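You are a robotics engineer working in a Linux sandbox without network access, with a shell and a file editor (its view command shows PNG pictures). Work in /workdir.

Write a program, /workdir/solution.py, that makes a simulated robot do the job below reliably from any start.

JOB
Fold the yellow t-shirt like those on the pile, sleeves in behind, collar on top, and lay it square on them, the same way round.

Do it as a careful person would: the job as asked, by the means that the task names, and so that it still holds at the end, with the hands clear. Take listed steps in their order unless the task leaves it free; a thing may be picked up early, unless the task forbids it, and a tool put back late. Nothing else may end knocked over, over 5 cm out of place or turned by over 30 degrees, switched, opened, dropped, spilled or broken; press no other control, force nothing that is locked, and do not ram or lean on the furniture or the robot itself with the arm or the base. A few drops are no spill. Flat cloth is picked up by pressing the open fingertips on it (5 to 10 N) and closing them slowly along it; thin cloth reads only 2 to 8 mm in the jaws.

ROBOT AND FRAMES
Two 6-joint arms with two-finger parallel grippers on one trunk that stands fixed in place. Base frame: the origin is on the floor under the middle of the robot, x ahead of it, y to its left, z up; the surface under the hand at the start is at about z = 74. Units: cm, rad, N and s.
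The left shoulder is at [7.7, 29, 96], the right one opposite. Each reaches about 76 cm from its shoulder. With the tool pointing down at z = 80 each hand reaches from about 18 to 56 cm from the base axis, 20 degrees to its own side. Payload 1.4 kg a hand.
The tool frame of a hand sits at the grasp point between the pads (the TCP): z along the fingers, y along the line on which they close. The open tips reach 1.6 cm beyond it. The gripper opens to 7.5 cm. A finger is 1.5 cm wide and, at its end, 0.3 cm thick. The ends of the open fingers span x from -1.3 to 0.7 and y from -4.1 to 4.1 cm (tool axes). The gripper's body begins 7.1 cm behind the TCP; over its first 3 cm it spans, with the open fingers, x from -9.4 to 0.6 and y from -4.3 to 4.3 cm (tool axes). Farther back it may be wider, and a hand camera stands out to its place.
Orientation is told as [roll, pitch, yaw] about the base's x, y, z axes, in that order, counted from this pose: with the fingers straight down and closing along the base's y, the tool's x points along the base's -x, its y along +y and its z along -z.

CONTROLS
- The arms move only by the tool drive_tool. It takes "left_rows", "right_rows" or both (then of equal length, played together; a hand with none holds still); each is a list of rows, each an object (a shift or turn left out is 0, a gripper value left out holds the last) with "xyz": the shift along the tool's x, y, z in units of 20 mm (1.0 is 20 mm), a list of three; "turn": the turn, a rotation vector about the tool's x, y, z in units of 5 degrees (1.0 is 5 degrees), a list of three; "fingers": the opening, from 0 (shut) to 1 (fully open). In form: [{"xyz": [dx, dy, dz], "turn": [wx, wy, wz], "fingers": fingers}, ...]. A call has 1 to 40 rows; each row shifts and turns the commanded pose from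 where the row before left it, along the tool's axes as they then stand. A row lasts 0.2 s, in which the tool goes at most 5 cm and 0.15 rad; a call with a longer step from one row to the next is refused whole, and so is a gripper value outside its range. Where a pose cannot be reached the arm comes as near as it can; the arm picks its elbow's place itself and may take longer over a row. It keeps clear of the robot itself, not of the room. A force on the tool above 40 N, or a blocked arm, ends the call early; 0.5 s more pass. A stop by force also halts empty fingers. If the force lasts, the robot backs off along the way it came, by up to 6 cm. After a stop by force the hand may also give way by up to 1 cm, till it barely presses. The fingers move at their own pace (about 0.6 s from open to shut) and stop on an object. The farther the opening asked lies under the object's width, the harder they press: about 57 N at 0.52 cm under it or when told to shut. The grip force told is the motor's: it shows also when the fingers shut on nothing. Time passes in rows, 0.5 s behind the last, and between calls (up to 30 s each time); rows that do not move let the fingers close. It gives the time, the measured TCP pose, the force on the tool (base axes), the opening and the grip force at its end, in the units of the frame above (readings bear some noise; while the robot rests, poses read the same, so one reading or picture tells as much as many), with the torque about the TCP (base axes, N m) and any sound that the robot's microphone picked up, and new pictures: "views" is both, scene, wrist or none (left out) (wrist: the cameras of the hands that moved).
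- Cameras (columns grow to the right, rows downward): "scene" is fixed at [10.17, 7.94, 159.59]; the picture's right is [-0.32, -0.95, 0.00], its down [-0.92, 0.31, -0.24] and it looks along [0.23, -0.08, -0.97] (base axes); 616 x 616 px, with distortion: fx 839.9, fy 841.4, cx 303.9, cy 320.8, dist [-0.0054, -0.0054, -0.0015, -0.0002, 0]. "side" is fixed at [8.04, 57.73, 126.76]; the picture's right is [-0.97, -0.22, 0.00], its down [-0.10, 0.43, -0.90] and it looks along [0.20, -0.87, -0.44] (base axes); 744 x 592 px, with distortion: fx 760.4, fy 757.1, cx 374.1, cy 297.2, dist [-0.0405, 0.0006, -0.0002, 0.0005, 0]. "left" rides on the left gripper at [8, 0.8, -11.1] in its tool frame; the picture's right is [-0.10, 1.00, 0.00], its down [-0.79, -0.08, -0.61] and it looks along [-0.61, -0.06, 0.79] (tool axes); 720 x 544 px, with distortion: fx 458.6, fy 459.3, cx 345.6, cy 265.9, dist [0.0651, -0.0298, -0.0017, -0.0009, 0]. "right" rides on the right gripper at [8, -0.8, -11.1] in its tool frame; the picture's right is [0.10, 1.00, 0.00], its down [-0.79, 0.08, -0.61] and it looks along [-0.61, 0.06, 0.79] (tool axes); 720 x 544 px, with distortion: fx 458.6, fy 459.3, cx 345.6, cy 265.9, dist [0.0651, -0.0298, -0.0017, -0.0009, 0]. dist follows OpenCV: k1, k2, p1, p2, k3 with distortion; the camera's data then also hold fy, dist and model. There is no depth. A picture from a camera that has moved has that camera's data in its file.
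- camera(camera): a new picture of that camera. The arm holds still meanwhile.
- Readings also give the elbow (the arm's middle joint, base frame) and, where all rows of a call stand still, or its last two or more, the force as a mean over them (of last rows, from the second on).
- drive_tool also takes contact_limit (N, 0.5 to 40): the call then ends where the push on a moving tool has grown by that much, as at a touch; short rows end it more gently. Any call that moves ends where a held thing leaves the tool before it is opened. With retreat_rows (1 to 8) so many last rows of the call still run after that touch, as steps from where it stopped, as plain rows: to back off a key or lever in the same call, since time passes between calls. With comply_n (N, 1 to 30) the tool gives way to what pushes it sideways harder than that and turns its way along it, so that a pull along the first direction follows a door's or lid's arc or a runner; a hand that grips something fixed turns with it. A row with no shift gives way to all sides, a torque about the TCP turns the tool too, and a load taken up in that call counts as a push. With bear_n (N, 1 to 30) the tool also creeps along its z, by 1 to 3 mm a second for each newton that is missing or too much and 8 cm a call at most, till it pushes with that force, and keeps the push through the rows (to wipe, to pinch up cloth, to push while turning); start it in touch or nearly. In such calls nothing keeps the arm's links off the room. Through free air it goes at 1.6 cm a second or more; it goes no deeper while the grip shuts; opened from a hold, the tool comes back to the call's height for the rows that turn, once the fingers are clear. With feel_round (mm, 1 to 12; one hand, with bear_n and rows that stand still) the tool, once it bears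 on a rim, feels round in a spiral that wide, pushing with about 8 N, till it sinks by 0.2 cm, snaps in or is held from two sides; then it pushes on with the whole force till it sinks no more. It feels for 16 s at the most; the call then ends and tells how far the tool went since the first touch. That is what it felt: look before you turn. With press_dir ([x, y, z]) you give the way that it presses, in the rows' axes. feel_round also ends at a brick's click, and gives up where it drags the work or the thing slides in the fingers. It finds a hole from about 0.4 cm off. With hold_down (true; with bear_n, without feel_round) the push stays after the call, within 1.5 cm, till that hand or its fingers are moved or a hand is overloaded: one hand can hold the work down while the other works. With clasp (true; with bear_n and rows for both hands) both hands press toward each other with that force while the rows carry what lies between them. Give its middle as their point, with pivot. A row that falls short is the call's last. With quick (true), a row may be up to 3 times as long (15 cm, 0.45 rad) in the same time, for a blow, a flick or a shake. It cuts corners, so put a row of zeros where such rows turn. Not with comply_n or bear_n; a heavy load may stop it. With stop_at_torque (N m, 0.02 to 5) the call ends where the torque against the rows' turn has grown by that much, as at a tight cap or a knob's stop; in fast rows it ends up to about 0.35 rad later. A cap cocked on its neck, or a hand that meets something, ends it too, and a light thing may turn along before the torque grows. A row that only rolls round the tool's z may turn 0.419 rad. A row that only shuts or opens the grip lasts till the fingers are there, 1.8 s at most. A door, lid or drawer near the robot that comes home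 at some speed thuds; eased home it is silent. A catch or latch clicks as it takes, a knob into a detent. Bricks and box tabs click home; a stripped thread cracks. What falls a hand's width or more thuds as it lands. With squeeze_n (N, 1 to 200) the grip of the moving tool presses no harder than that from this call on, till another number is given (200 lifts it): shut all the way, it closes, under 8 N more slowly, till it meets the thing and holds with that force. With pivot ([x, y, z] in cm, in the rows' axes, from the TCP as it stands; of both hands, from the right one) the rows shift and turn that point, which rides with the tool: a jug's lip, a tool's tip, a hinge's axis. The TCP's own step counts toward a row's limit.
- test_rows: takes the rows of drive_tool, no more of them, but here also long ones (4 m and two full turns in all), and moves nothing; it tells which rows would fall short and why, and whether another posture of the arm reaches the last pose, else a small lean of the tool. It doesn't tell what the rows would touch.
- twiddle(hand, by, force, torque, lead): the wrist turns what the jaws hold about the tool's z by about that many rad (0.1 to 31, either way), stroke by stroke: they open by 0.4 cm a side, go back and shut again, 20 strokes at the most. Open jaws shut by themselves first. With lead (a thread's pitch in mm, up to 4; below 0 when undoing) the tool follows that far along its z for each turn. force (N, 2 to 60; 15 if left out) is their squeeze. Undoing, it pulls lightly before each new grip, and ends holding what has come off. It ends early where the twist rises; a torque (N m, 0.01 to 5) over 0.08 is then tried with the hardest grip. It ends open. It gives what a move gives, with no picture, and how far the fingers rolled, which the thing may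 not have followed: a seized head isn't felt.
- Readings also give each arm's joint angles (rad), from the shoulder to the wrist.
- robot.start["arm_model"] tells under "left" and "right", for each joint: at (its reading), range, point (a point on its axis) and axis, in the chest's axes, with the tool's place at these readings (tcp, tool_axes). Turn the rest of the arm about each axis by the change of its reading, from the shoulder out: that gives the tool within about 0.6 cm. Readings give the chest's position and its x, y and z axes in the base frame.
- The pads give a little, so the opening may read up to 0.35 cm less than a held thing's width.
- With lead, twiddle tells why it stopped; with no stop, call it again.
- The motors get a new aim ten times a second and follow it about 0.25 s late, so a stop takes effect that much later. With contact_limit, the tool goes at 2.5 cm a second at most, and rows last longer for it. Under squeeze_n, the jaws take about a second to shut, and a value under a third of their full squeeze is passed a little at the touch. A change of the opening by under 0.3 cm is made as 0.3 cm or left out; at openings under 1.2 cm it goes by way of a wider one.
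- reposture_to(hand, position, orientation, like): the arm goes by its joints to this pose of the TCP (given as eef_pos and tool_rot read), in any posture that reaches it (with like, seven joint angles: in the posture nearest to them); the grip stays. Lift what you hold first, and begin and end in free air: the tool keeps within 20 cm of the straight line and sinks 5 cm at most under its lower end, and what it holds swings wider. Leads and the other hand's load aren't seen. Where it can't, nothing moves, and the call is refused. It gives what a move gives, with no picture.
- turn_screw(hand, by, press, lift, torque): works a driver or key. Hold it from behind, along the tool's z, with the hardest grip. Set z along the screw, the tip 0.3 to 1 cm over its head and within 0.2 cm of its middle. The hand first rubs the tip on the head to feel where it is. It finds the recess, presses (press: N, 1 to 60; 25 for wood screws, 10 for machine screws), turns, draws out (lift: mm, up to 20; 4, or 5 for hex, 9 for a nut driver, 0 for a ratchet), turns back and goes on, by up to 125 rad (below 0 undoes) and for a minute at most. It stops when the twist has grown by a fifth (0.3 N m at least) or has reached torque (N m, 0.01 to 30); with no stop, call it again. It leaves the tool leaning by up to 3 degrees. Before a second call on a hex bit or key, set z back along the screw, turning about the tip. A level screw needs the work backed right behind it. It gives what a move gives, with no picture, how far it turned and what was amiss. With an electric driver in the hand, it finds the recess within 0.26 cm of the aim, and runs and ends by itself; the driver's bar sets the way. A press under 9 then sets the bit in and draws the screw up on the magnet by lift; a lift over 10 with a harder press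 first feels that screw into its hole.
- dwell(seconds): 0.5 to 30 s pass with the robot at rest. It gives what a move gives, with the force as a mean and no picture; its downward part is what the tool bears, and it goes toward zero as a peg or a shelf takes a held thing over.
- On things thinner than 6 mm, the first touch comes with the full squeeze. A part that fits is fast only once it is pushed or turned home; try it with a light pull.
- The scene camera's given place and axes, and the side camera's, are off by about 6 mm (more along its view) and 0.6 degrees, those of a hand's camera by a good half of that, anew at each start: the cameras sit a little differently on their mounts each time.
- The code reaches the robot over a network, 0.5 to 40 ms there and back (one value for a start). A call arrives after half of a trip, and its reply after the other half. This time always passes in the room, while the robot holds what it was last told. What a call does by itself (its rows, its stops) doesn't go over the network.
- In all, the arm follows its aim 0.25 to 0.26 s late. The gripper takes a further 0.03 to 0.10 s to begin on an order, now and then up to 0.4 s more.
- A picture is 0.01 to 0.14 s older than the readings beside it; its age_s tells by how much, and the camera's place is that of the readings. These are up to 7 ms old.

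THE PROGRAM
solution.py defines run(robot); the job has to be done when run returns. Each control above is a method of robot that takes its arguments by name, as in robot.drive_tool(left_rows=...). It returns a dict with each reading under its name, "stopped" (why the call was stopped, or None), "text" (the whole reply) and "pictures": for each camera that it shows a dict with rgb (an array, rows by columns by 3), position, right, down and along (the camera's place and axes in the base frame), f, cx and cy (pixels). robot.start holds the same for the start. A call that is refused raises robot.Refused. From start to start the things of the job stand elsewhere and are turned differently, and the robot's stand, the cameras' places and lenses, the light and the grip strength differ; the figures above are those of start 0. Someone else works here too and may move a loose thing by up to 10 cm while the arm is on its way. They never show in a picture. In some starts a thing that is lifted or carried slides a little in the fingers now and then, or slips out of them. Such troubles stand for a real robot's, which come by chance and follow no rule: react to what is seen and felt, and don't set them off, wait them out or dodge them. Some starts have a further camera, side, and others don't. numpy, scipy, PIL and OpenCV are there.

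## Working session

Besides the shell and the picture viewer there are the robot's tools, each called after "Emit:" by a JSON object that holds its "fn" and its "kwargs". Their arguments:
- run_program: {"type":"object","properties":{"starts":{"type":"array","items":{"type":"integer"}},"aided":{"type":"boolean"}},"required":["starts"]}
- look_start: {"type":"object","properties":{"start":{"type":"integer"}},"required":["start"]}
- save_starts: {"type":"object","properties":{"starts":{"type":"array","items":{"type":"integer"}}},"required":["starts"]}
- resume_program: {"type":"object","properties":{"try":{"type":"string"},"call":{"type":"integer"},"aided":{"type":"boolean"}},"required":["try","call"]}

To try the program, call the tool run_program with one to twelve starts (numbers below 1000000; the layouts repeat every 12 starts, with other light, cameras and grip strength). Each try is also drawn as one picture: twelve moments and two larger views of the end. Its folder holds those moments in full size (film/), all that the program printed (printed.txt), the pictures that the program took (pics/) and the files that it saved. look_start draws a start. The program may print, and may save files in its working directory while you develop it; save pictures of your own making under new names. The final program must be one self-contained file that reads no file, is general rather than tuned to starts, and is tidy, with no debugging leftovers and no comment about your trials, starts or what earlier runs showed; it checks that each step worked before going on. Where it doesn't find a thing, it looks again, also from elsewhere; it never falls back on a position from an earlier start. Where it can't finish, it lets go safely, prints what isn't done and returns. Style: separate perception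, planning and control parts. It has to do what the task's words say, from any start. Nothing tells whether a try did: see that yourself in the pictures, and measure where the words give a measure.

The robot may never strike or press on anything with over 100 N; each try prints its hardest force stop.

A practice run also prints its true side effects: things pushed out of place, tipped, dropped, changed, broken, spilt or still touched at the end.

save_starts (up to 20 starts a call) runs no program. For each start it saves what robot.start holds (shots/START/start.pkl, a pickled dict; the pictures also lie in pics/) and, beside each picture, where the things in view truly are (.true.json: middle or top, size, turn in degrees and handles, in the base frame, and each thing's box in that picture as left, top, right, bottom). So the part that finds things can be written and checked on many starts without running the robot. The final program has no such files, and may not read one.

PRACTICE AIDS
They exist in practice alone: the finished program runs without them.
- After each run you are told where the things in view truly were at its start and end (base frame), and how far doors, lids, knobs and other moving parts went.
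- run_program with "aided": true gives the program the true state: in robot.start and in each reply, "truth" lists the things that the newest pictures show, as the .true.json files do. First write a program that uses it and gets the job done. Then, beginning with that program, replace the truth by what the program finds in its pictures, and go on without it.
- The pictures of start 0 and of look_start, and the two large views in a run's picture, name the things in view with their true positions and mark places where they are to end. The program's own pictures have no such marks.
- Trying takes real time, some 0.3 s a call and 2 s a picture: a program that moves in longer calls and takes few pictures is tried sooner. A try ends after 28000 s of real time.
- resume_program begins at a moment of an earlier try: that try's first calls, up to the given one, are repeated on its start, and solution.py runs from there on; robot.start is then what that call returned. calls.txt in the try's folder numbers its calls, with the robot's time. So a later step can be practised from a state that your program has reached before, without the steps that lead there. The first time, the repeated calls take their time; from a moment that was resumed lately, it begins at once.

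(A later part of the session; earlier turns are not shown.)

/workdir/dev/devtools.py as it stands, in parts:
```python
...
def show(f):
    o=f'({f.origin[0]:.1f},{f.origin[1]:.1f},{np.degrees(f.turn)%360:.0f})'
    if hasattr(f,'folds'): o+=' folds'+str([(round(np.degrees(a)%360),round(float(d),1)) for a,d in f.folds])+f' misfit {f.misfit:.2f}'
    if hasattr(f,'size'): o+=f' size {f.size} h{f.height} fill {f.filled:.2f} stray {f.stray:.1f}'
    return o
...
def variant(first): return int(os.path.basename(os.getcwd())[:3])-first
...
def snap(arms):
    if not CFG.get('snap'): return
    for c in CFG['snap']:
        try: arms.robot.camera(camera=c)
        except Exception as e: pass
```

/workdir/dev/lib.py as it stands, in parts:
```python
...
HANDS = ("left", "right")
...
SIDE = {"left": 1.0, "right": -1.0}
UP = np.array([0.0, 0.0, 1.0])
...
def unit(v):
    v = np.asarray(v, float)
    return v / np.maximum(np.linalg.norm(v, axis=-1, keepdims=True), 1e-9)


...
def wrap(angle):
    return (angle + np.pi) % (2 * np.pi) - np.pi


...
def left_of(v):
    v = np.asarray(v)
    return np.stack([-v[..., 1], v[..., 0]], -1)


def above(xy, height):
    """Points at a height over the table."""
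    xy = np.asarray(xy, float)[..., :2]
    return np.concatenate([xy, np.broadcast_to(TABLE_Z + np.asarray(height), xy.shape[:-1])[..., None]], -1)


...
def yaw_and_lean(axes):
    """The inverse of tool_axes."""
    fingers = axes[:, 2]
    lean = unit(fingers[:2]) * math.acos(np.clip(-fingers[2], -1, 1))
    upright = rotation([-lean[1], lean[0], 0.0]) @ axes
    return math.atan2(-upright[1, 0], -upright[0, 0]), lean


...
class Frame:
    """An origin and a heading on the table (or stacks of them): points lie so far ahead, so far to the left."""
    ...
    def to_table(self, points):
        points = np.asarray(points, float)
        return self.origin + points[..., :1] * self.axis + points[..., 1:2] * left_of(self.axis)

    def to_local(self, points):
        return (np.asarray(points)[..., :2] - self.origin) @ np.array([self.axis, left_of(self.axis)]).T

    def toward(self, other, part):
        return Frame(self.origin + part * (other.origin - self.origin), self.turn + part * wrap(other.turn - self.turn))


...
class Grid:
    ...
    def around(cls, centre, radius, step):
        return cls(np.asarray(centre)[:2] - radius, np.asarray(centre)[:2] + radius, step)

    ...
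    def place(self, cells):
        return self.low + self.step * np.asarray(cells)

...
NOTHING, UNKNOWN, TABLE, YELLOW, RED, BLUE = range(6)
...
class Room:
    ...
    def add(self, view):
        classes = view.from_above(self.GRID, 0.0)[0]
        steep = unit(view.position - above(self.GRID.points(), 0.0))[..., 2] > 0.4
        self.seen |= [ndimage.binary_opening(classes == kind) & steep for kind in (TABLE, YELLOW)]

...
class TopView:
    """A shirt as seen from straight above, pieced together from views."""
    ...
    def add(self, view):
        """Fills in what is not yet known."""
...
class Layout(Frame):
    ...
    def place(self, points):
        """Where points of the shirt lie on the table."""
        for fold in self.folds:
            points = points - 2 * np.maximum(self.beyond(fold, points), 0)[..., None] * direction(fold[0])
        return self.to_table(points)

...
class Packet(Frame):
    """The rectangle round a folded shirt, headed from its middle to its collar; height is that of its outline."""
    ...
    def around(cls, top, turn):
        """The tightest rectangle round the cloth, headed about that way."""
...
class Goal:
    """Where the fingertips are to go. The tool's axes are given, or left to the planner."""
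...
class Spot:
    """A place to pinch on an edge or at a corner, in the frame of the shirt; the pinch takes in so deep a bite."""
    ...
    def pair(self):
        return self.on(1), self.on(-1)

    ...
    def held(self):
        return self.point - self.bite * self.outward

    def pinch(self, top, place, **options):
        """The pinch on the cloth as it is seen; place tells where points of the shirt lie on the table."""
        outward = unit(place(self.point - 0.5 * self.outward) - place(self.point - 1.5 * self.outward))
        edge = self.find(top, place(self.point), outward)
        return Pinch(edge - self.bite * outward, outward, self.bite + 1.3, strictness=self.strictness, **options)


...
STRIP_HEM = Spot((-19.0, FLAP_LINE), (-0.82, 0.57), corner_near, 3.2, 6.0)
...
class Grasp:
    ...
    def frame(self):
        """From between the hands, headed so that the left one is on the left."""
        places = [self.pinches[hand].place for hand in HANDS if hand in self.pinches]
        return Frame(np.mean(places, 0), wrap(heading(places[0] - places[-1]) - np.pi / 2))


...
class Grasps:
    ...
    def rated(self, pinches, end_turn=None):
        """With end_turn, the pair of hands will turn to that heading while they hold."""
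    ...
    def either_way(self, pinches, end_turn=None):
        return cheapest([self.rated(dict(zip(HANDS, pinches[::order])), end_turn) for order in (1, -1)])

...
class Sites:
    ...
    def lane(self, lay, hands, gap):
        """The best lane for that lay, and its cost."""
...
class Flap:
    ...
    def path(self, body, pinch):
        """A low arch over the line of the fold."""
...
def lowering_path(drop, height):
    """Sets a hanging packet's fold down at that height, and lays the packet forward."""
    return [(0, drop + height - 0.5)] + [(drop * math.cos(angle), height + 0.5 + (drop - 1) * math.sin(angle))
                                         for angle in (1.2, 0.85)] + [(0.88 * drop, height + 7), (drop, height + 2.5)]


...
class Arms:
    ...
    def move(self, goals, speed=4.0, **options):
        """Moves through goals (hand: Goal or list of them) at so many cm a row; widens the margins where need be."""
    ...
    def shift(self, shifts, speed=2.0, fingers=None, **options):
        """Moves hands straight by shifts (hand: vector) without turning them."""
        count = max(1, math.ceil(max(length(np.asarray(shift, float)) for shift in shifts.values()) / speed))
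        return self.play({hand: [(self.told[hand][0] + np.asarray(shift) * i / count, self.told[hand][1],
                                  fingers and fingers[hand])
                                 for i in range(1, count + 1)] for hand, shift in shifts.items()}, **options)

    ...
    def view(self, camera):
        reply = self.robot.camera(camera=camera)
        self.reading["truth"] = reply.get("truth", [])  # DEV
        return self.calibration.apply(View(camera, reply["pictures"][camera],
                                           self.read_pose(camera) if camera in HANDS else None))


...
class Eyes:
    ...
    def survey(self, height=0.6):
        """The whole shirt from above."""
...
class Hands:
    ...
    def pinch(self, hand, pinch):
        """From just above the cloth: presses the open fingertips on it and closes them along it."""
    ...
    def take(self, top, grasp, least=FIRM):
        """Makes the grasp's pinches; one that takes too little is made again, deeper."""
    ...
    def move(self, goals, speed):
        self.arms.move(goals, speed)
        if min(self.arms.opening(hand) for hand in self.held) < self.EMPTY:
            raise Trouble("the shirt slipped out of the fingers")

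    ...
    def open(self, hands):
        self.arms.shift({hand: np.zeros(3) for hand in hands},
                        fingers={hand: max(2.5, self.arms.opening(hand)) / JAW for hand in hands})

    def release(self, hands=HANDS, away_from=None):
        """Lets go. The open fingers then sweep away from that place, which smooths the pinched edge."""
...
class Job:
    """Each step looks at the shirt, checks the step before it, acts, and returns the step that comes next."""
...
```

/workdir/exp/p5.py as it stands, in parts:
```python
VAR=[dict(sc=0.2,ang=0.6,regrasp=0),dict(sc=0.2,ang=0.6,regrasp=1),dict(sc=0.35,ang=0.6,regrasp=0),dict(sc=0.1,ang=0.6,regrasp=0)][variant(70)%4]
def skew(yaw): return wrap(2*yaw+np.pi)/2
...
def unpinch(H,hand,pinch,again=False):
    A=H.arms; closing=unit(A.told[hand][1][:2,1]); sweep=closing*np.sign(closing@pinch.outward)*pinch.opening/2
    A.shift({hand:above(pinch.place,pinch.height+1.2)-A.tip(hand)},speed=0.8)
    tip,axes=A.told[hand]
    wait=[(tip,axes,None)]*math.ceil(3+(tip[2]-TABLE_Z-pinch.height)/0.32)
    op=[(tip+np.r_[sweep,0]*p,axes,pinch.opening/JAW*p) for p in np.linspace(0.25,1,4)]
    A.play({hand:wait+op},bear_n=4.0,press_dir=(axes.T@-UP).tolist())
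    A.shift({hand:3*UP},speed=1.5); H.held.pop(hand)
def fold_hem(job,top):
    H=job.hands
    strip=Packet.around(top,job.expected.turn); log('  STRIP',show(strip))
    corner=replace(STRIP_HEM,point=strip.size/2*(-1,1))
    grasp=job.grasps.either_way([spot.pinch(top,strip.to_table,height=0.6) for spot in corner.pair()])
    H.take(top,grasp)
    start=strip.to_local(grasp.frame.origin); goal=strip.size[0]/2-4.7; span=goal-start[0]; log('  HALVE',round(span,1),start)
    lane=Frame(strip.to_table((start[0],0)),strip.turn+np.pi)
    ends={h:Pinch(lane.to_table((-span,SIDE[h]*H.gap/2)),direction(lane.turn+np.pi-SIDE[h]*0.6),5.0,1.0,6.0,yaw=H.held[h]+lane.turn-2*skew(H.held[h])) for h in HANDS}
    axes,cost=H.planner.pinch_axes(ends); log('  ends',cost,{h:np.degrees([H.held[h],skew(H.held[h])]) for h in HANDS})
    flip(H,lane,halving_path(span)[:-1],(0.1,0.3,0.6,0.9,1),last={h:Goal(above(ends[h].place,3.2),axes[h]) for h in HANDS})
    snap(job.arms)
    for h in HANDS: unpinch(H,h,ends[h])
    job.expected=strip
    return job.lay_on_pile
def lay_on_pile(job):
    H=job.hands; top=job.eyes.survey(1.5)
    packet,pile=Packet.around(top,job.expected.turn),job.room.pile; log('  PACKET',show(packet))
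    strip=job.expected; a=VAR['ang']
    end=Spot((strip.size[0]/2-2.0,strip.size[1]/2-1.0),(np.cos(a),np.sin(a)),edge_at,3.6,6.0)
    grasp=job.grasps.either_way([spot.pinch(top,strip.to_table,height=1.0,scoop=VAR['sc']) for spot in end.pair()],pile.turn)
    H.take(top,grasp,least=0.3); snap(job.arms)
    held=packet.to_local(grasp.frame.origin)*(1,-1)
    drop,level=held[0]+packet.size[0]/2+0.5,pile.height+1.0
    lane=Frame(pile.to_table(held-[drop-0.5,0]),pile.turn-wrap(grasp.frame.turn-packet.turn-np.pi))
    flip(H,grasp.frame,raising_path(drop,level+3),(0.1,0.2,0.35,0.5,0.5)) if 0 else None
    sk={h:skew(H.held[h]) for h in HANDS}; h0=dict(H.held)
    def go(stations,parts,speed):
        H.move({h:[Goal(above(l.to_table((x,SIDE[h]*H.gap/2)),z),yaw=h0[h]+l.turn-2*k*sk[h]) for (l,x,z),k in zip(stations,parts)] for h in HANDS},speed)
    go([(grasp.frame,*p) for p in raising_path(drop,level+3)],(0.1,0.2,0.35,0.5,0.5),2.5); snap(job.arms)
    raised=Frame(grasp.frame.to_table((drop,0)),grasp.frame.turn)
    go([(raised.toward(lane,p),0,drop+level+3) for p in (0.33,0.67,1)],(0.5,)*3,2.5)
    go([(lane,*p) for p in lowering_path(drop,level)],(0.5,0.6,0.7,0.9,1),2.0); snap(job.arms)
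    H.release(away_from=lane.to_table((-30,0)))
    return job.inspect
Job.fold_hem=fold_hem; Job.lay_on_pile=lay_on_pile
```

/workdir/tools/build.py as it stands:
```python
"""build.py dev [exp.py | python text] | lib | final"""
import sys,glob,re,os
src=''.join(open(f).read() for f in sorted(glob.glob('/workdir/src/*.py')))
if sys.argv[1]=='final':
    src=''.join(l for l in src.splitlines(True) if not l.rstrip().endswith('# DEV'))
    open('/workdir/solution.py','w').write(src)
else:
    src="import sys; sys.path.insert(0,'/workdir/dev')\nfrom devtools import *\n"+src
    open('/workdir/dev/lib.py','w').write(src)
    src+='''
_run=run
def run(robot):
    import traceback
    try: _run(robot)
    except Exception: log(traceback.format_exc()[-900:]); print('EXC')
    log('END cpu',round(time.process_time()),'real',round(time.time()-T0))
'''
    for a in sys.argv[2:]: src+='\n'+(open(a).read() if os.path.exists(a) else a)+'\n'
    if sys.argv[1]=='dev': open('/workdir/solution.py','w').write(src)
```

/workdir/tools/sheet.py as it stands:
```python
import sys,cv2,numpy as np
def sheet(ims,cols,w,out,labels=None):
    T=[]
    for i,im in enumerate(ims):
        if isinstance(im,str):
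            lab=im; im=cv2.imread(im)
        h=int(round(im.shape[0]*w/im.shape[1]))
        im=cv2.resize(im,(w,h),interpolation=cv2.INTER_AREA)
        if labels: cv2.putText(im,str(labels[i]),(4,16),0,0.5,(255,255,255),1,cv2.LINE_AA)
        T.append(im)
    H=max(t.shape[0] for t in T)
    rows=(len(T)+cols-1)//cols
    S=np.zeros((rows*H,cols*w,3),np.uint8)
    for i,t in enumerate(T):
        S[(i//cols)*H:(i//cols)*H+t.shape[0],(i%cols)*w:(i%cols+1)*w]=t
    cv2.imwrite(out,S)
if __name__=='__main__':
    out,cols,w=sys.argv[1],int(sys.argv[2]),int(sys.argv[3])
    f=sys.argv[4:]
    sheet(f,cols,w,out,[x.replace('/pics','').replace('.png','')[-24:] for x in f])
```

View /workdir/runs/070_start5/film.png

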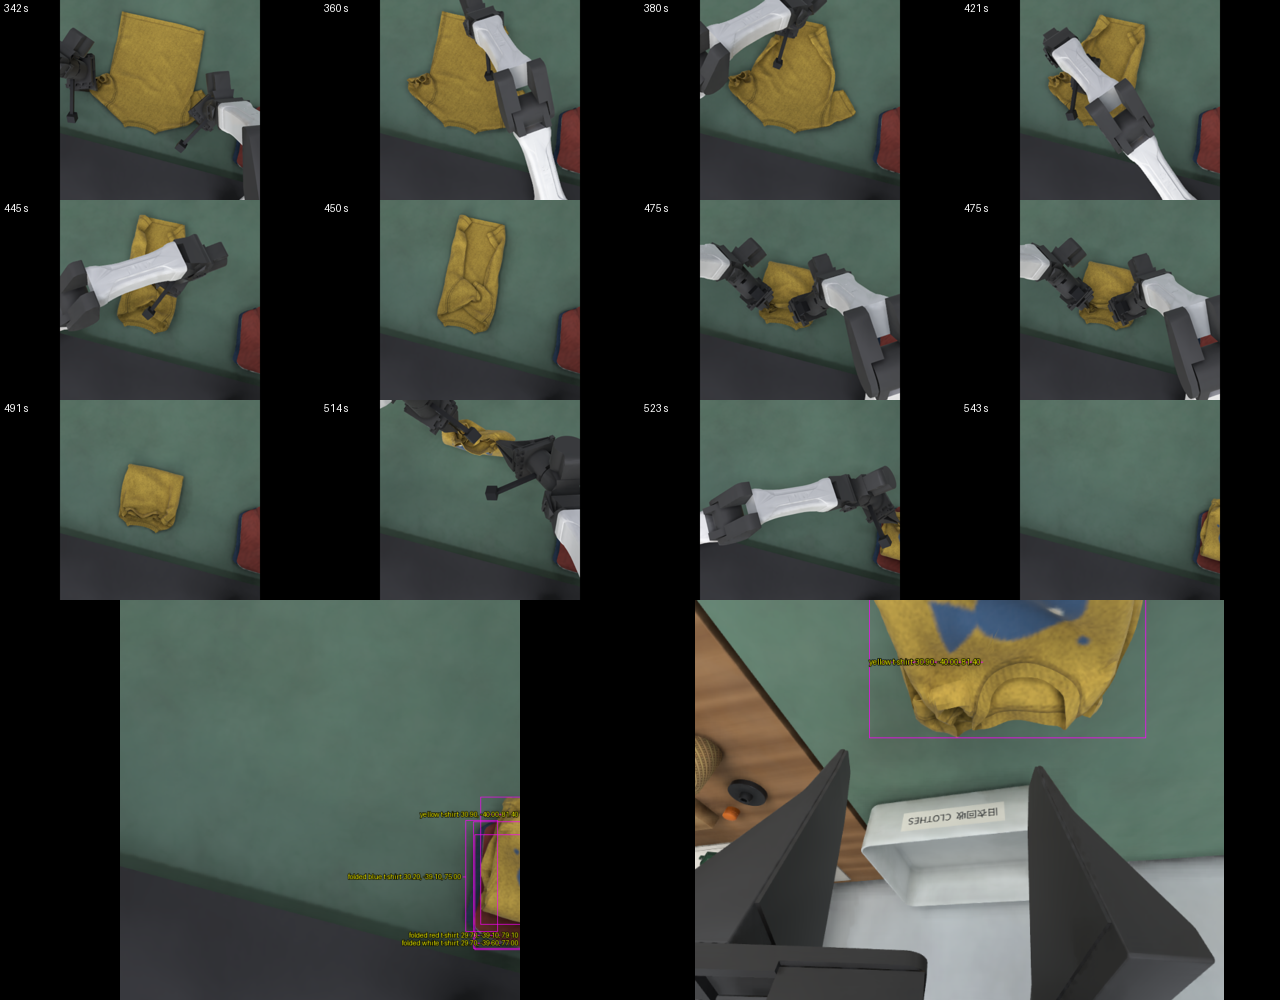

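```bash
cd /workdir; cut -c1-200 runs/070_start5/log.txt | sed -n '/STRIP/,$p' | grep -v "w7\.[45]" | head -60
```

```text
  STRIP (43.0,-0.5,185) size [38.  17.8] h0.6 fill 0.95 stray 0.9
  pinch {'left': (array([58.6,  7.2]), 0.0, array([ 27., -32.])), 'right': (array([58.9, -4.5]), 0.0, array([24., 42.]))} 1.48
t=456.7 (5s) l:[60.4 9. 78.8] e[ 0.1 0.3 -0.3] 1.1d F[ 4. -1. -2.] w4.49 r:[61.2 -5.9 78.9] e[ 0.4 -0.3 -0.2] 1.3d F[-6. -1. 1.] w4.49  
t=457.4 (0s) l:[60.5 8.9 78.8] e[ 0.1 0.3 -0.3] 1.0d F[ 2. -0. -0.] w4.49 r:[61.2 -5.9 78.9] e[ 0.3 -0.3 -0.2] 1.2d F[-3. -2. 1.] w4.49  
  close left [-0.4  0.1] 0.3
  close right [ 0.  -0.4] 0.48
t=458.8 (3s) l:[60.5 8.6 77.5] e[0.2 0.2 0.4] 0.8d F[ 0. -0. 1.] w4.49  
t=463.2 (12s) l:[60.5 6.6 74.6] e[ 2. -0.3 -0.1] 4.2d F[3. 2. 6.] w0.21  
t=464.4 (3s) r:[60.5 -5.7 76.6] e[-0. -0.6 -0.4] 1.0d F[0. 0. 2.] w4.49  
t=468.7 (12s) r:[60. -4. 74.2] e[1.5 0. 0. ] 4.2d F[ 4. -2. 5.] w0.28  
  HELD [0.21, 0.28] 11.7
  HALVE 30.2 [-15.9  -0.4]
  ends 1.7009455120119548 {'left': array([-51.4,  38.6]), 'right': array([ 59., -31.])}
  violation 0.88
t=474.9 (20s) l:[29.2 4.1 75.7] e[ 0.4 0. -0.6] 2.0d F[-2. 1. 3.] w0.2 r:[30.1 -7.5 76.1] e[ 0.4 0. -0.5] 2.0d F[-1. 1. -0.] w0.27  
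t=475.9 (5s) l:[27.8 4.1 76. ] e[ 0.  0.1 -0.7] 0.7d F[ 3. -1. -1.] w0.2  
t=479.1 (13s) l:[25.7 4.8 74.9] e[ 0. -0.2 -0. ] 1.5d F[ 3. -1. 1.] w5.03  
t=480.1 (3s) l:[25.7 4.8 77.8] e[-0. -0.1 -0.1] 1.4d F[ 1. -0. -2.] w5.01  
t=480.8 (2s) r:[29.3 -7.7 76.1] e[-0.1 -0.3 -0.6] 0.6d F[ 2. 0. -1.] w0.27  
t=484.0 (9s) r:[27.3 -8.9 74.5] e[-0. 0. 0.] 0.6d F[2. 1. 2.] w5.03  
t=484.9 (2s) r:[27. -9.1 77.2] e[-0.3 -0.2 -0.2] 0.2d F[ 0. -0. -1.] w5.01  
STEP lay_on_pile t 484.9 call 319
  T [[27.4, 0.7, 75.8], [28.5, -8.8, 75.4], [33.0, 0.3, 74.7], [34.2, -4.3, 74.9]] [25.0, -2.0, 74.2] 0.28 78.3
  SURVEY 2 area 348 t 490.9 cpu 5 real 230
  PACKET (34.0,-1.6,182) size [19.9 18.7] h1.5 fill 0.94 stray 0.4
  pinch {'left': (array([28.8,  3.9]), -12.0, array([ -3., -21.])), 'right': (array([29.2, -7.8]), 2.0, array([-3., 21.]))} 0.89
t=496.5 (4s) l:[26.  5.8 79.3] e[-0.5 0.5 -0.1] 2.0d F[-1. 0. 1.] w4.9 r:[ 26.3 -10.2 79.4] e[-0.5 -0.4 -0. ] 2.0d F[0. 1. 0.] w4.9  
t=497.2 (0s) l:[26.5 5.3 79.4] e[ 0.1 0. -0. ] 0.7d F[1. 0. 2.] w4.9 r:[26.7 -9.9 79.5] e[-0.1 -0.1 0. ] 0.9d F[-1. -0. 2.] w4.9  
  close left [ 0.  -0.1] 0.57
  close right [-0.1  0.1] 0.52
t=498.6 (3s) l:[26.8 5.6 77.2] e[-0.  0.1 -0. ] 0.6d F[-0. -0. 1.] w4.9  
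t=503.1 (14s) l:[28.8 3.3 74.5] e[ 0. -0.6 -0. ] 2.4d F[-1. 3. 9.] w0.39  
t=504.5 (4s) r:[27.3 -9.6 77.1] e[-0.3 -0.3 -0.1] 1.2d F[-1. -1. 1.] w4.9  
t=509.3 (17s) r:[28.9 -7.6 74.1] e[-0.5 0.2 0. ] 2.2d F[-0. -2. 10.] w0.38  
  HELD [0.38, 0.38] 11.7
t=513.7 (15s) l:[44.7 4. 98.1] e[ 0.4 -0.4 -0.3] 2.0d F[-3. 1. -2.] w0.38 r:[44.8 -7.3 98. ] e[ 0.1 -0. -0.5] 0.7d F[ 0. 1. -3.] w0.36  
t=519.5 (20s) l:[ 19.7 -34.3 98.3] e[ 0.5 -0.1 -0.2] 1.7d F[-3. 4. -1.] w0.38 r:[ 19.4 -45.5 98.2] e[-0.2 0.4 -0.3] 0.2d F[ 1. 2. -1.] w0.36  
t=523.3 (14s) l:[ 34.7 -33.6 82.5] e[ 0.1 -0. -0. ] 0.8d F[-2. 1. 3.] w0.38 r:[ 34.9 -45.2 82.2] e[-0.2 0.1 -0.3] 0.6d F[-1. 1. 0.] w0.36  
t=524.3 (5s) l:[ 34.9 -33.8 82.7] e[ 0.2 -0.3 0.2] 1.1d F[-3. 6. 3.] w2.48 r:[ 34.9 -45.2 82.2] e[-0.2 0.1 -0.3] 0.6d F[-2. 2. 1.] w2.46  
t=526.7 (8s) l:[ 38.1 -32.9 87.8] e[ 0.  0.1 -1.1] 1.1d F[ 4. -5. -1.] w2.48 r:[ 38.4 -45.6 88.3] e[-0.2 -0. -0.6] 0.1d F[ 0. -1. -2.] w2.46  
STEP inspect t 526.7 call 343
  violation 3.88
  violation 4.87
  violation 8.78
  skipped a view
  T [[38.0, -37.8, 82.5], [37.7, -46.6, 81.6], [31.1, -38.0, 81.3], [30.4, -42.7, 81.4]] [39.1, -40.1, 81.8] 0.28 84.5
  SURVEY 3 area 319 t 539.4 cpu 11 real 344
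  FINAL (31.8,-40.2,1) size [17.4 20. ] h8.0 fill 0.91 stray 0.6 [ 2.4 -0.8] -1.0
END cpu 11 real 346
```

```bash
cd /workdir; ls runs/070_start5/pics; W=420 S=30 C=3 python3 tools/tops.py 070; f=$(ls runs/070_start5/pics/*.png | tail -2); python3 tools/sheet.py v/b.jpg 2 630 $f; python3 -c "
import cv2,numpy as np
a=cv2.imread('v/a.jpg');b=cv2.imread('v/b.jpg');cv2.imwrite('v/a.jpg',np.vstack([a,b]))"
```

```text
343_scene.json
343_scene.png
347_left.json
347_left.png
348_right.json
348_right.png
356_scene.json
356_scene.png
365_scene.json
365_scene.png
369_left.json
369_left.png
370_right.json
370_right.png
375_scene.json
375_scene.png
378_scene.json
378_scene.png
383_scene.json
383_scene.png
392_right.json
392_right.png
396_right.json
396_right.png
```

View /workdir/v/a.jpg

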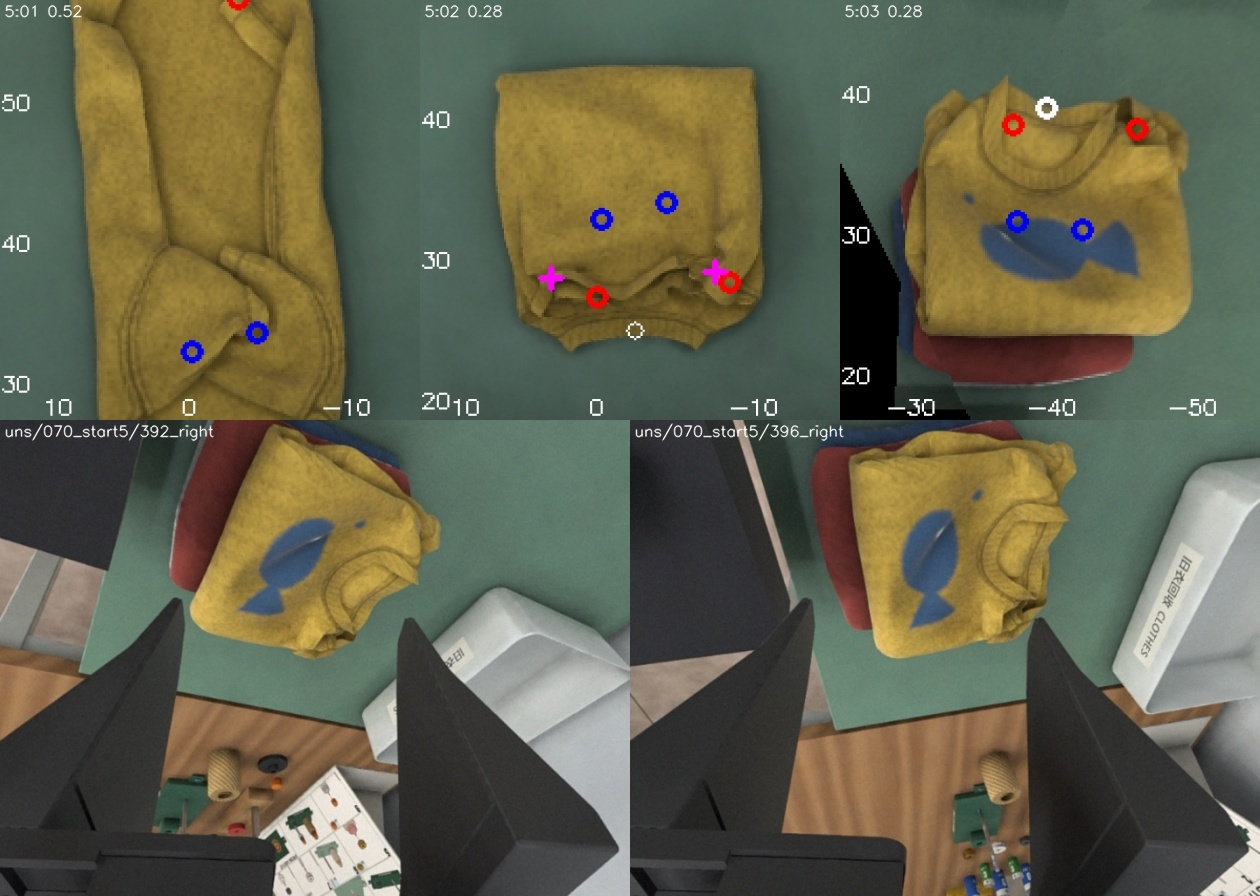

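```bash
cd /workdir; for s in $(seq 0 23); do ls shots/$s/pics 2>/dev/null | grep -q side && echo -n "$s "; done; echo; python3 tools/brief.py 052; cd runs/070_start5/pics; python3 /workdir/tools/sheet.py /workdir/v/a.jpg 3 430 356_scene.png 369_left.png 370_right.png 375_scene.png 378_scene.png 347_left.png
```

```text
0 1 2 3 4 5 6 7 8 9 10 11 12 13 14 15 16 17 18 19 20 21 22 23 
0: AAAABAAAABAAAAABS@364 |t623.4 cpu 51 real 1749
1: AAB~CHS@230[0.80@262]S@273[0.34@305]fff half@379 P@404 !the shirt is not folded neatly! AA |t647.2 cpu 62 real 1471
2: AABC~~C~~S@212[2.04@235]S@242[1.86@267]CCACs@381h |t632.4 cpu 59 real 1696
3: AABS@139[0.42@167]HS@192[2.11@212]AAAABCHHS@385~ |t628.4 cpu 60 real 1587
4: AAAABS@201[0.21@232]f~fff !the sides are not folded in neatly! S@335[2.33@362]C~S@397 |t629.7 cpu 57 real 1368
5: AAAABCS@189[0.30@230]ffff half@286 P@303~~ !a move ended early: stopped in row 18 (l! AABS@395 |t643.4 cpu 54 real 1756
6: AABS@137 !the shirt slipped out of the fingers! S@176[0.54@198]ffff !the sides are not folded in neatly! AAABS@330~[0.89@373]S@376[0.99@396]S@399[0.31@420]f |t647.2 cpu 55 real 1581
7: AAAC !no safe way for the arms! CAAAABAAAABA |t621.7 cpu 60 real 1643
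8: AAAABAAB !a move ended early: stopped in row 9 (le! AACS@276~[1.74@303]HS@328[1.84@353]S@356[1.97@375]CA |t651.2 cpu 61 real 1756
9: AAABC~ !no safe way for the arms! s@196hC !no safe way for the arms! AAB~C |t627.5 cpu 60 real 1440
10: AAAs@126s@153s@193s@233s@272s@312AAB |t637.7 cpu 65 real 1333
11: AABCHHH~H~CAABCA |t635.8 cpu 58 real 1646
```

View /workdir/v/a.jpg

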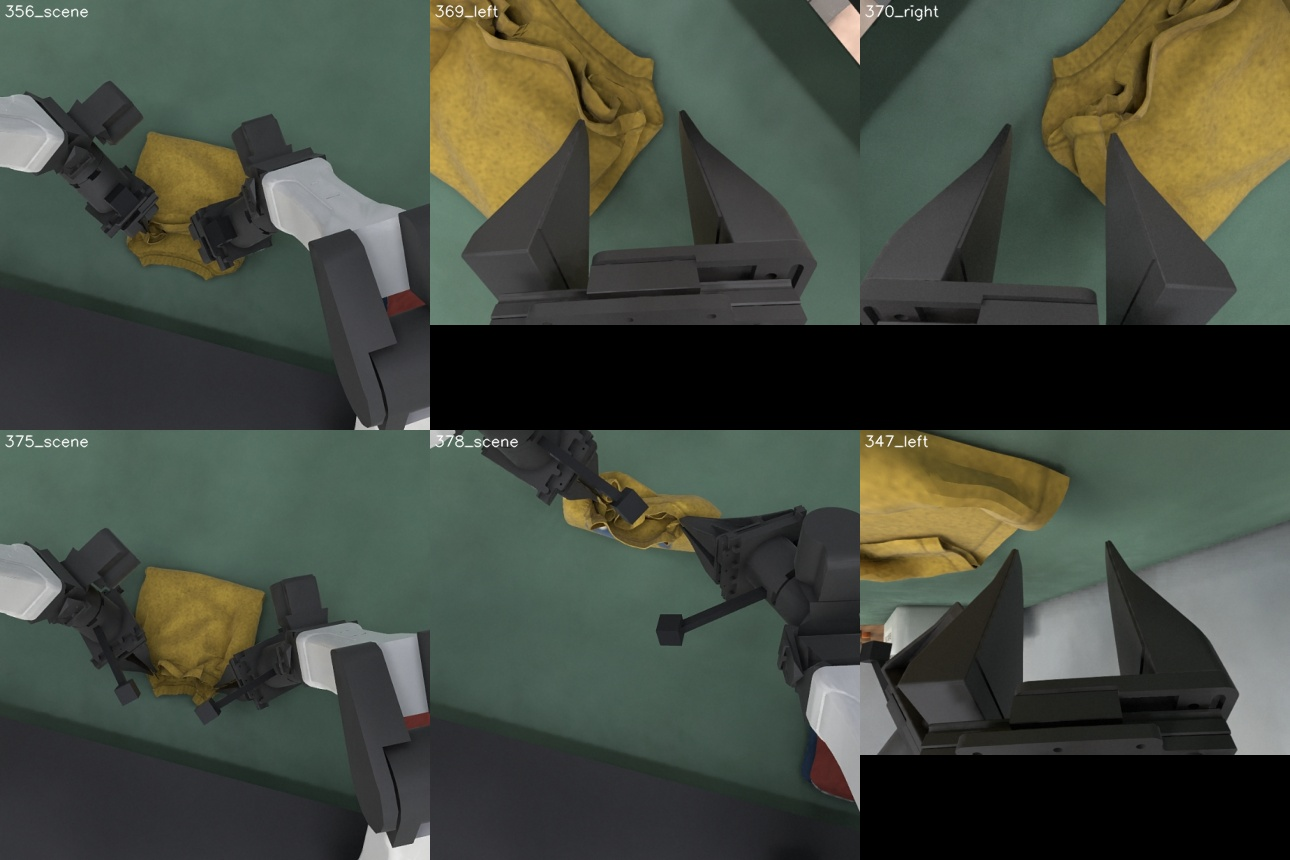

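```bash
cd /workdir; python3 - <<'E'
import sys; sys.path.insert(0,'tools'); from sub import sub
sub('exp/p5.py',
("VAR=[dict(sc=0.2,ang=0.6,regrasp=0),dict(sc=0.2,ang=0.6,regrasp=1),dict(sc=0.35,ang=0.6,regrasp=0),dict(sc=0.1,ang=0.6,regrasp=0)][variant(70)%4]",
 "VAR=dict(sc=0.2,ang=0.3,hb=2.2,wide=1.0,pb=3.0,flick=2.0,endsc=0.2,fwd=0.0)"),
("corner=replace(STRIP_HEM,point=strip.size/2*(-1,1))","corner=replace(STRIP_HEM,point=strip.size/2*(-1,1),bite=VAR['hb'])"),
("goal=strip.size[0]/2-4.7;","goal=strip.size[0]/2-2.1-0.82*VAR['hb']; H.gap+=VAR['wide'];"),
("5.0,1.0,6.0,yaw=","5.0,1.0,6.0,scoop=VAR['endsc'],yaw="),
("    A.shift({hand:3*UP},speed=1.5); H.held.pop(hand)","    A.shift({hand:0.8*UP},speed=1.5); A.shift({hand:np.r_[unit(sweep)*VAR['flick'],0.5]},speed=1.0); A.shift({hand:3*UP},speed=1.5); H.held.pop(hand)"),
("edge_at,3.6,6.0)","edge_at,VAR['pb'],6.0)"),
("strip.size[1]/2-1.0)","strip.size[1]/2-1.8)"),
("    go([(lane,*p) for p in lowering_path(drop,level)],(0.5,0.6,0.7,0.9,1),2.0); snap(job.arms)",
"""    snap(job.arms); log('  drop',drop)
    for p,k in zip(lowering_path(drop,level),(0.5,0.6,0.7,0.9,1)): go([(lane,*p)],[k],2.0); snap(job.arms)"""),
("    return job.inspect\n","    snap(job.arms); return job.inspect\n"))
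E
python3 tools/build.py dev "CFG['snap']=('side',)" exp/p5.py
```

```text
(no output)
```

Emit:
{"fn": "resume_program", "kwargs": {"try": "069_start5", "call": 298, "aided": true}}

```text
start 5: the program ran to its end; ended at 607 s after 106 calls; force stops 0; side effects: none; picture: runs/071_start5/film.png
truly, at the start (base frame, cm): yellow t-shirt middle [38.1, -11.4, 76.2], its own corners (two of the hem, then the upper outer ends) [[31.6, -14.7, 75.7], [32.6, -11.6, 74.1], [37.8, -14.3, 74.1], [35.1, -0.2, 74.1]], the middle of its top edge [41.9, -10.6, 74.4], 24% lying open; folded red t-shirt middle [29.7, -39.1, 79.1], turned -88.0 degrees; folded white t-shirt middle [29.7, -39.6, 77.0], turned -87.0 degrees; folded blue t-shirt middle [30.2, -39.1, 75.0], turned -90.0 degrees
truly, at the end (base frame, cm): yellow t-shirt middle [28.4, -40.1, 81.8], its own corners (two of the hem, then the upper outer ends) [[36.5, -38.0, 84.9], [31.3, -46.4, 83.6], [29.1, -36.8, 82.5], [26.8, -41.2, 81.7]], the middle of its top edge [36.0, -38.3, 85.1], 26% lying open; folded red t-shirt middle [29.7, -39.1, 79.1], turned -89.0 degrees; folded white t-shirt middle [29.7, -39.6, 77.0], turned -87.0 degrees; folded blue t-shirt middle [30.2, -39.1, 75.0], turned -90.0 degrees
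```

```bash
cd /workdir; cut -c1-170 runs/071_start5/log.txt | sed -n '/STRIP/,$p' | grep -v "w7\.[45]" | grep -E "^  |STEP" | head -60; ls runs/071_start5/pics | grep png | tr '\n' ' '; W=320 S=30 C=4 python3 tools/tops.py 071
```

```text
  STRIP (43.0,-0.5,185) size [38.  17.8] h0.6 fill 0.95 stray 0.9
  pinch {'left': (array([59.4,  7.8]), 0.0, array([ 27., -32.])), 'right': (array([59.8, -5. ]), 0.0, array([21., 37.]))} 1.39
  close left [-0.1  0.1] 0.24
  close right [ 0.1 -0.9] 0.46
  weak left 0.0
  HELD [0.17, 0.32] 12.8
  HALVE 31.8 [-16.8  -0.4]
  ends 1.9770215785087446 {'left': array([-51.7,  38.3]), 'right': array([ 58.7, -31.3])}
STEP lay_on_pile t 495.0 call 327
  T [[23.1, 1.2, 74.9], [27.2, -11.7, 74.2], [31.1, 2.0, 74.7], [32.2, -2.7, 74.9]] [23.0, 0.7, 74.2] 0.31 78.3
  SURVEY 2 area 374 t 500.3 cpu 5 real 118
  PACKET (32.1,-1.4,184) size [19.8 21. ] h1.5 fill 0.90 stray 0.5
  pinch {'left': (array([24.7,  5.2]), -32.0, array([ -8., -25.])), 'right': (array([28.9, -8.1]), 4.0, array([-5., 37.]))} 2.38
  close left [ 0.  -0.1] 0.71
  close right [-0.8  1.3] 0.43
  weak left 0.17
  weak left 0.27
  weak left 0.2
  TROUBLE a pinch took no hold
STEP lay_on_pile t 533.4 call 350
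  T [[24.0, 0.4, 74.7], [27.3, -11.7, 74.2], [31.6, 1.8, 74.7], [32.5, -2.9, 74.9]] [23.4, 0.1, 74.2] 0.3 78.5
  SURVEY 3 area 360 t 538.2 cpu 7 real 179
  PACKET (32.4,-1.8,184) size [19.9 20.6] h1.5 fill 0.88 stray 0.6
  pinch {'left': (array([27.7,  4.5]), -12.0, array([  3., -21.])), 'right': (array([28.9, -8.1]), 4.0, array([-5., 37.]))} 1.4
  close left [0. 0.] 0.61
  close right [-0.4  1.1] 0.42
  weak left 0.25
  HELD [0.34, 0.36] 12.7
  drop 14.533135237168821
STEP inspect t 588.7 call 392
  violation 3.88
  violation 4.87
  violation 8.78
  skipped a view
  T [[36.5, -38.0, 84.9], [31.3, -46.4, 83.6], [29.1, -36.8, 82.5], [26.8, -41.2, 81.7]] [36.0, -38.3, 85.1] 0.26 85.4
  SURVEY 4 area 287 t 603.7 cpu 12 real 331
  FINAL (28.9,-40.3,340) size [16.4 20.8] h9.0 fill 0.84 stray 0.7 [-0.5 -0.8] -22.0
343_scene.png 347_left.png 348_right.png 360_side.png 373_scene.png 377_left.png 378_right.png 397_scene.png 401_left.png 402_right.png 411_side.png 415_side.png 418_side.png 421_side.png 424_side.png 427_side.png 430_side.png 433_side.png 437_side.png 444_right.png 448_right.png 
```

View /workdir/v/a.jpg

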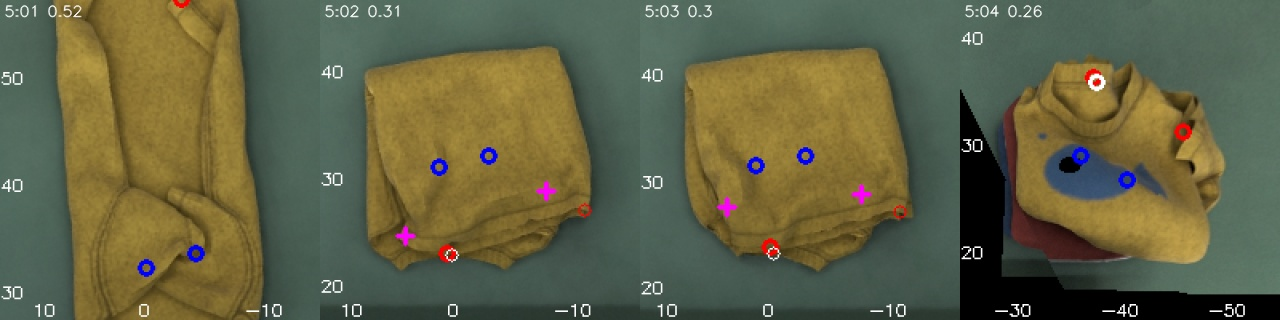

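```bash
cd /workdir/runs/071_start5/pics; python3 - <<'E'
import cv2,json,sys,numpy as np
sys.path.insert(0,'/workdir/tools'); from sheet import sheet
im=cv2.imread('415_side.png'); print(im.shape)
T=[];L=[]
for n in (415,418,421,424,427,430,433,437):
    im=cv2.imread(f'{n}_side.png'); T.append(im[40:330,150:470]); L.append(n)
sheet(T,4,320,'/workdir/v/a.jpg',L)
E
```

```text
(592, 744, 3)
```

View /workdir/v/a.jpg

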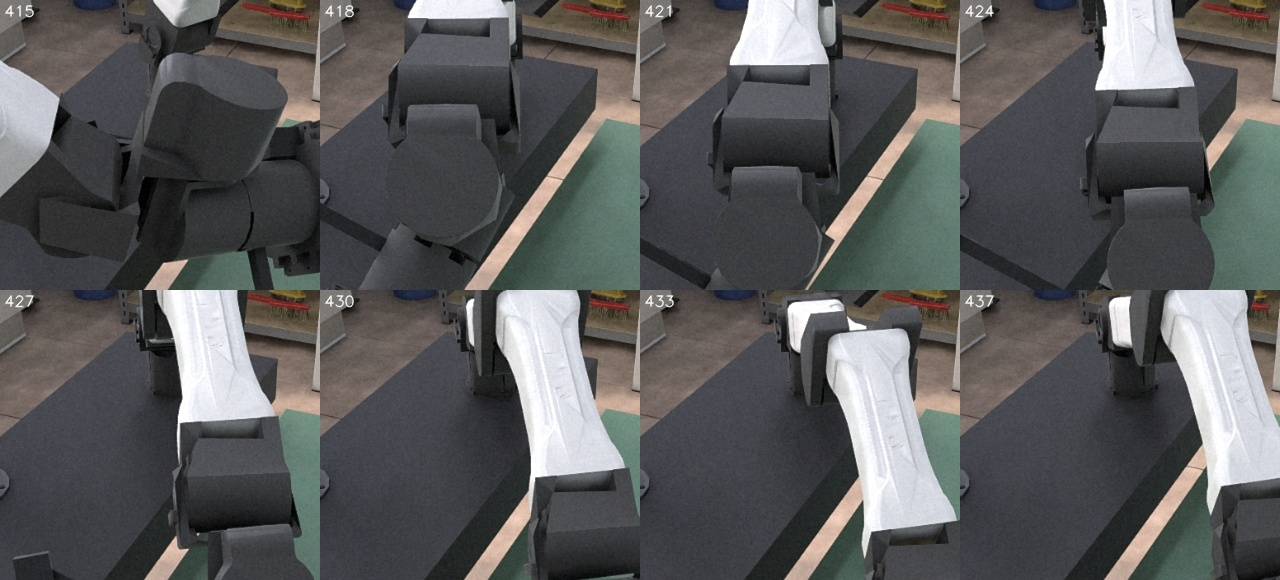

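```bash
cd /workdir/runs/071_start5/pics; cat 415_side.json | head -c 400; python3 - <<'E'
import cv2,json,sys,numpy as np
sys.path.insert(0,'/workdir/tools'); from sheet import sheet
T=[];L=[]
for n in (360,415,421,427,433,437):
    im=cv2.imread(f'{n}_side.png'); T.append(im[150:,200:]); L.append(n)
sheet(T,3,400,'/workdir/v/a.jpg',L)
E
```

```text
{"position": [46.7, -52.8, 134.76], "right": [0.9262, 0.3769, 0.0], "down": [0.2426, -0.596, -0.7654], "along": [-0.2885, 0.709, -0.6435], "f": 760.4, "cx": 374.1, "cy": 297.2, "fy": 757.1, "dist": [-0.0405, 0.0006, -0.0002, 0.0005, 0], "model": "radial", "age_s": 0.08}
```

View /workdir/v/a.jpg

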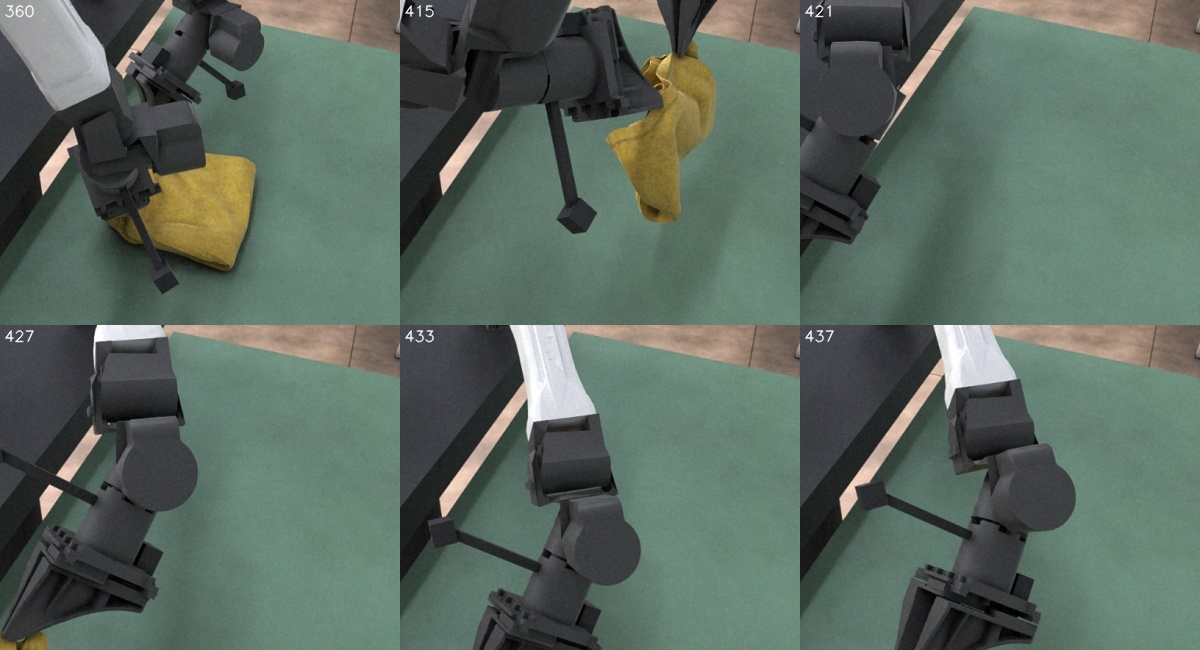

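```bash
cd /workdir; cat > exp/p6.py <<'E'
VAR=dict(sb=3.0,ang=0.45,pull=1,pb=2.6,sc=0.2,back=5.5,flick=2.5)
def skew(yaw): return wrap(2*yaw+np.pi)/2
def fold_hem(job,top):
    H=job.hands; A=job.arms
    strip=Packet.around(top,job.expected.turn); log('  STRIP',show(strip)); a=VAR['ang']
    sp=Spot((strip.size[0]/2-1.8,strip.size[1]/2-1.6),(np.cos(a),np.sin(a)),edge_at,VAR['sb'],6.0)
    grasp=job.grasps.either_way([spot.pinch(top,strip.to_table,height=0.6,scoop=0.08) for spot in sp.pair()])
    H.take(top,grasp)
    start=strip.to_local(grasp.frame.origin); lane=Frame(strip.to_table((start[0],0)),strip.turn+np.pi)
    hem=start[0]+strip.size[0]/2; collar=strip.size[0]/2-start[0]; log('  HALVE',start,hem,collar)
    h0=dict(H.held); sk={h:skew(h0[h]) for h in HANDS}; H.gap+=0.5
    def go(path,parts,speed=2.5,lean=None):
        H.move({h:[Goal(above(lane.to_table((x,SIDE[h]*H.gap/2)),z),yaw=h0[h]+lane.turn-2*k*sk[h],lean=lean) for (x,z),k in zip(path,parts)] for h in HANDS},speed)
    if VAR['pull']:
        go([(0,4),(-1,9),(-2.5,13)],(0,0.1,0.2)); snap(A)
        t=TopView(job.eyes.AREA,0.6).add(A.view('scene')); p=lane.to_local(t.grid.place(np.argwhere(t.classes==YELLOW))); p=p[np.abs(p[:,1])<5]
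        hem=np.percentile(p[:,0],99.5); log('  hem at',hem)
    end=hem-collar+1.0; fold=end-15
    go([(fold-4,14),(fold+3,14.5)],(0.4,0.5)); snap(A)
    go([(fold+9,11.5),(end-2,6.5),(end,2.8)],(0.7,0.9,1),lean=-0.15*lane.axis); snap(A)
    H.release(away_from=lane.to_table((-50,0)))
    job.expected=lane
    return job.lay_on_pile
def lay_on_pile(job):
    H=job.hands; A=job.arms; top=job.eyes.survey(1.5); snap(A)
    packet,pile=Packet.around(top,job.expected.turn),job.room.pile; log('  PACKET',show(packet))
    side=Spot((packet.size[0]/2-VAR['back'],packet.size[1]/2),(0,1),edge_at,VAR['pb'],6.0)
    grasp=job.grasps.rated({h:spot.pinch(top,packet.to_table,height=1.0,scoop=VAR['sc']) for h,spot in zip(HANDS,side.pair())},pile.turn)
    H.take(top,grasp); snap(A)
    held=packet.to_local(grasp.frame.origin); drop,level=held[0]+packet.size[0]/2+0.5,pile.height+1.0
    f0=Frame(grasp.frame.origin,packet.turn); lane=Frame(pile.to_table(held-[drop-0.5,0]),pile.turn)
    yl={h:yaw_and_lean(A.told[h][1]) for h in HANDS}; off={h:f0.to_local(grasp.pinches[h].place) for h in HANDS}
    def go(stations,speed):
        H.move({h:[Goal(above(l.to_table(off[h]+(x,0)),z),yaw=yl[h][0]+l.turn-f0.turn,lean=Frame(np.zeros(2),l.turn-f0.turn).to_table(yl[h][1])+pitch*l.axis) for l,x,z,pitch in stations] for h in HANDS},speed)
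    top_z=drop+level+3
    go([(f0,0,5,0.2),(f0,-2,11,0.5),(f0,-5,top_z,0.8)],2.5); snap(A)
    raised=Frame(f0.to_table((-5,0)),f0.turn)
    go([(raised.toward(lane,p),0,top_z,0.8) for p in (0.33,0.67,1)],2.5); log('  drop',drop)
    go([(lane,*p,k) for p,k in zip(lowering_path(drop,level),(0.8,0.7,0.5,0.3,0.0))],2.0)
    H.open(HANDS); H.held={}
    A.move({h:[Goal(A.told[h][0]+np.r_[SIDE[h]*VAR['flick']*left_of(lane.axis),z],A.told[h][1]) for z in (0.4,6)] for h in HANDS},1.5)
    return job.inspect
Job.fold_hem=fold_hem; Job.lay_on_pile=lay_on_pile
E
python3 tools/build.py dev "CFG['snap']=('side',)" exp/p6.py
```

```text
(no output)
```

Emit:
{"fn": "resume_program", "kwargs": {"try": "069_start5", "call": 298, "aided": true}}

```text
start 5: the program ran to its end; ended at 547 s after 65 calls; force stops 0; side effects: none; picture: runs/072_start5/film.png
truly, at the start (base frame, cm): yellow t-shirt middle [38.1, -11.4, 76.2], its own corners (two of the hem, then the upper outer ends) [[31.6, -14.7, 75.7], [32.6, -11.6, 74.1], [37.8, -14.3, 74.1], [35.1, -0.2, 74.1]], the middle of its top edge [41.9, -10.6, 74.4], 24% lying open; folded red t-shirt middle [29.7, -39.1, 79.1], turned -88.0 degrees; folded white t-shirt middle [29.7, -39.6, 77.0], turned -87.0 degrees; folded blue t-shirt middle [30.2, -39.1, 75.0], turned -90.0 degrees
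truly, at the end (base frame, cm): yellow t-shirt middle [29.4, -39.1, 81.6], its own corners (two of the hem, then the upper outer ends) [[38.7, -33.3, 80.9], [34.3, -43.4, 80.9], [31.6, -39.9, 80.9], [27.5, -32.4, 81.1]], the middle of its top edge [38.9, -38.0, 80.9], 28% lying open; folded red t-shirt middle [29.7, -39.0, 79.1], turned -88.0 degrees; folded white t-shirt middle [29.7, -39.5, 77.0], turned -87.0 degrees; folded blue t-shirt middle [30.2, -39.1, 75.0], turned -90.0 degrees
```

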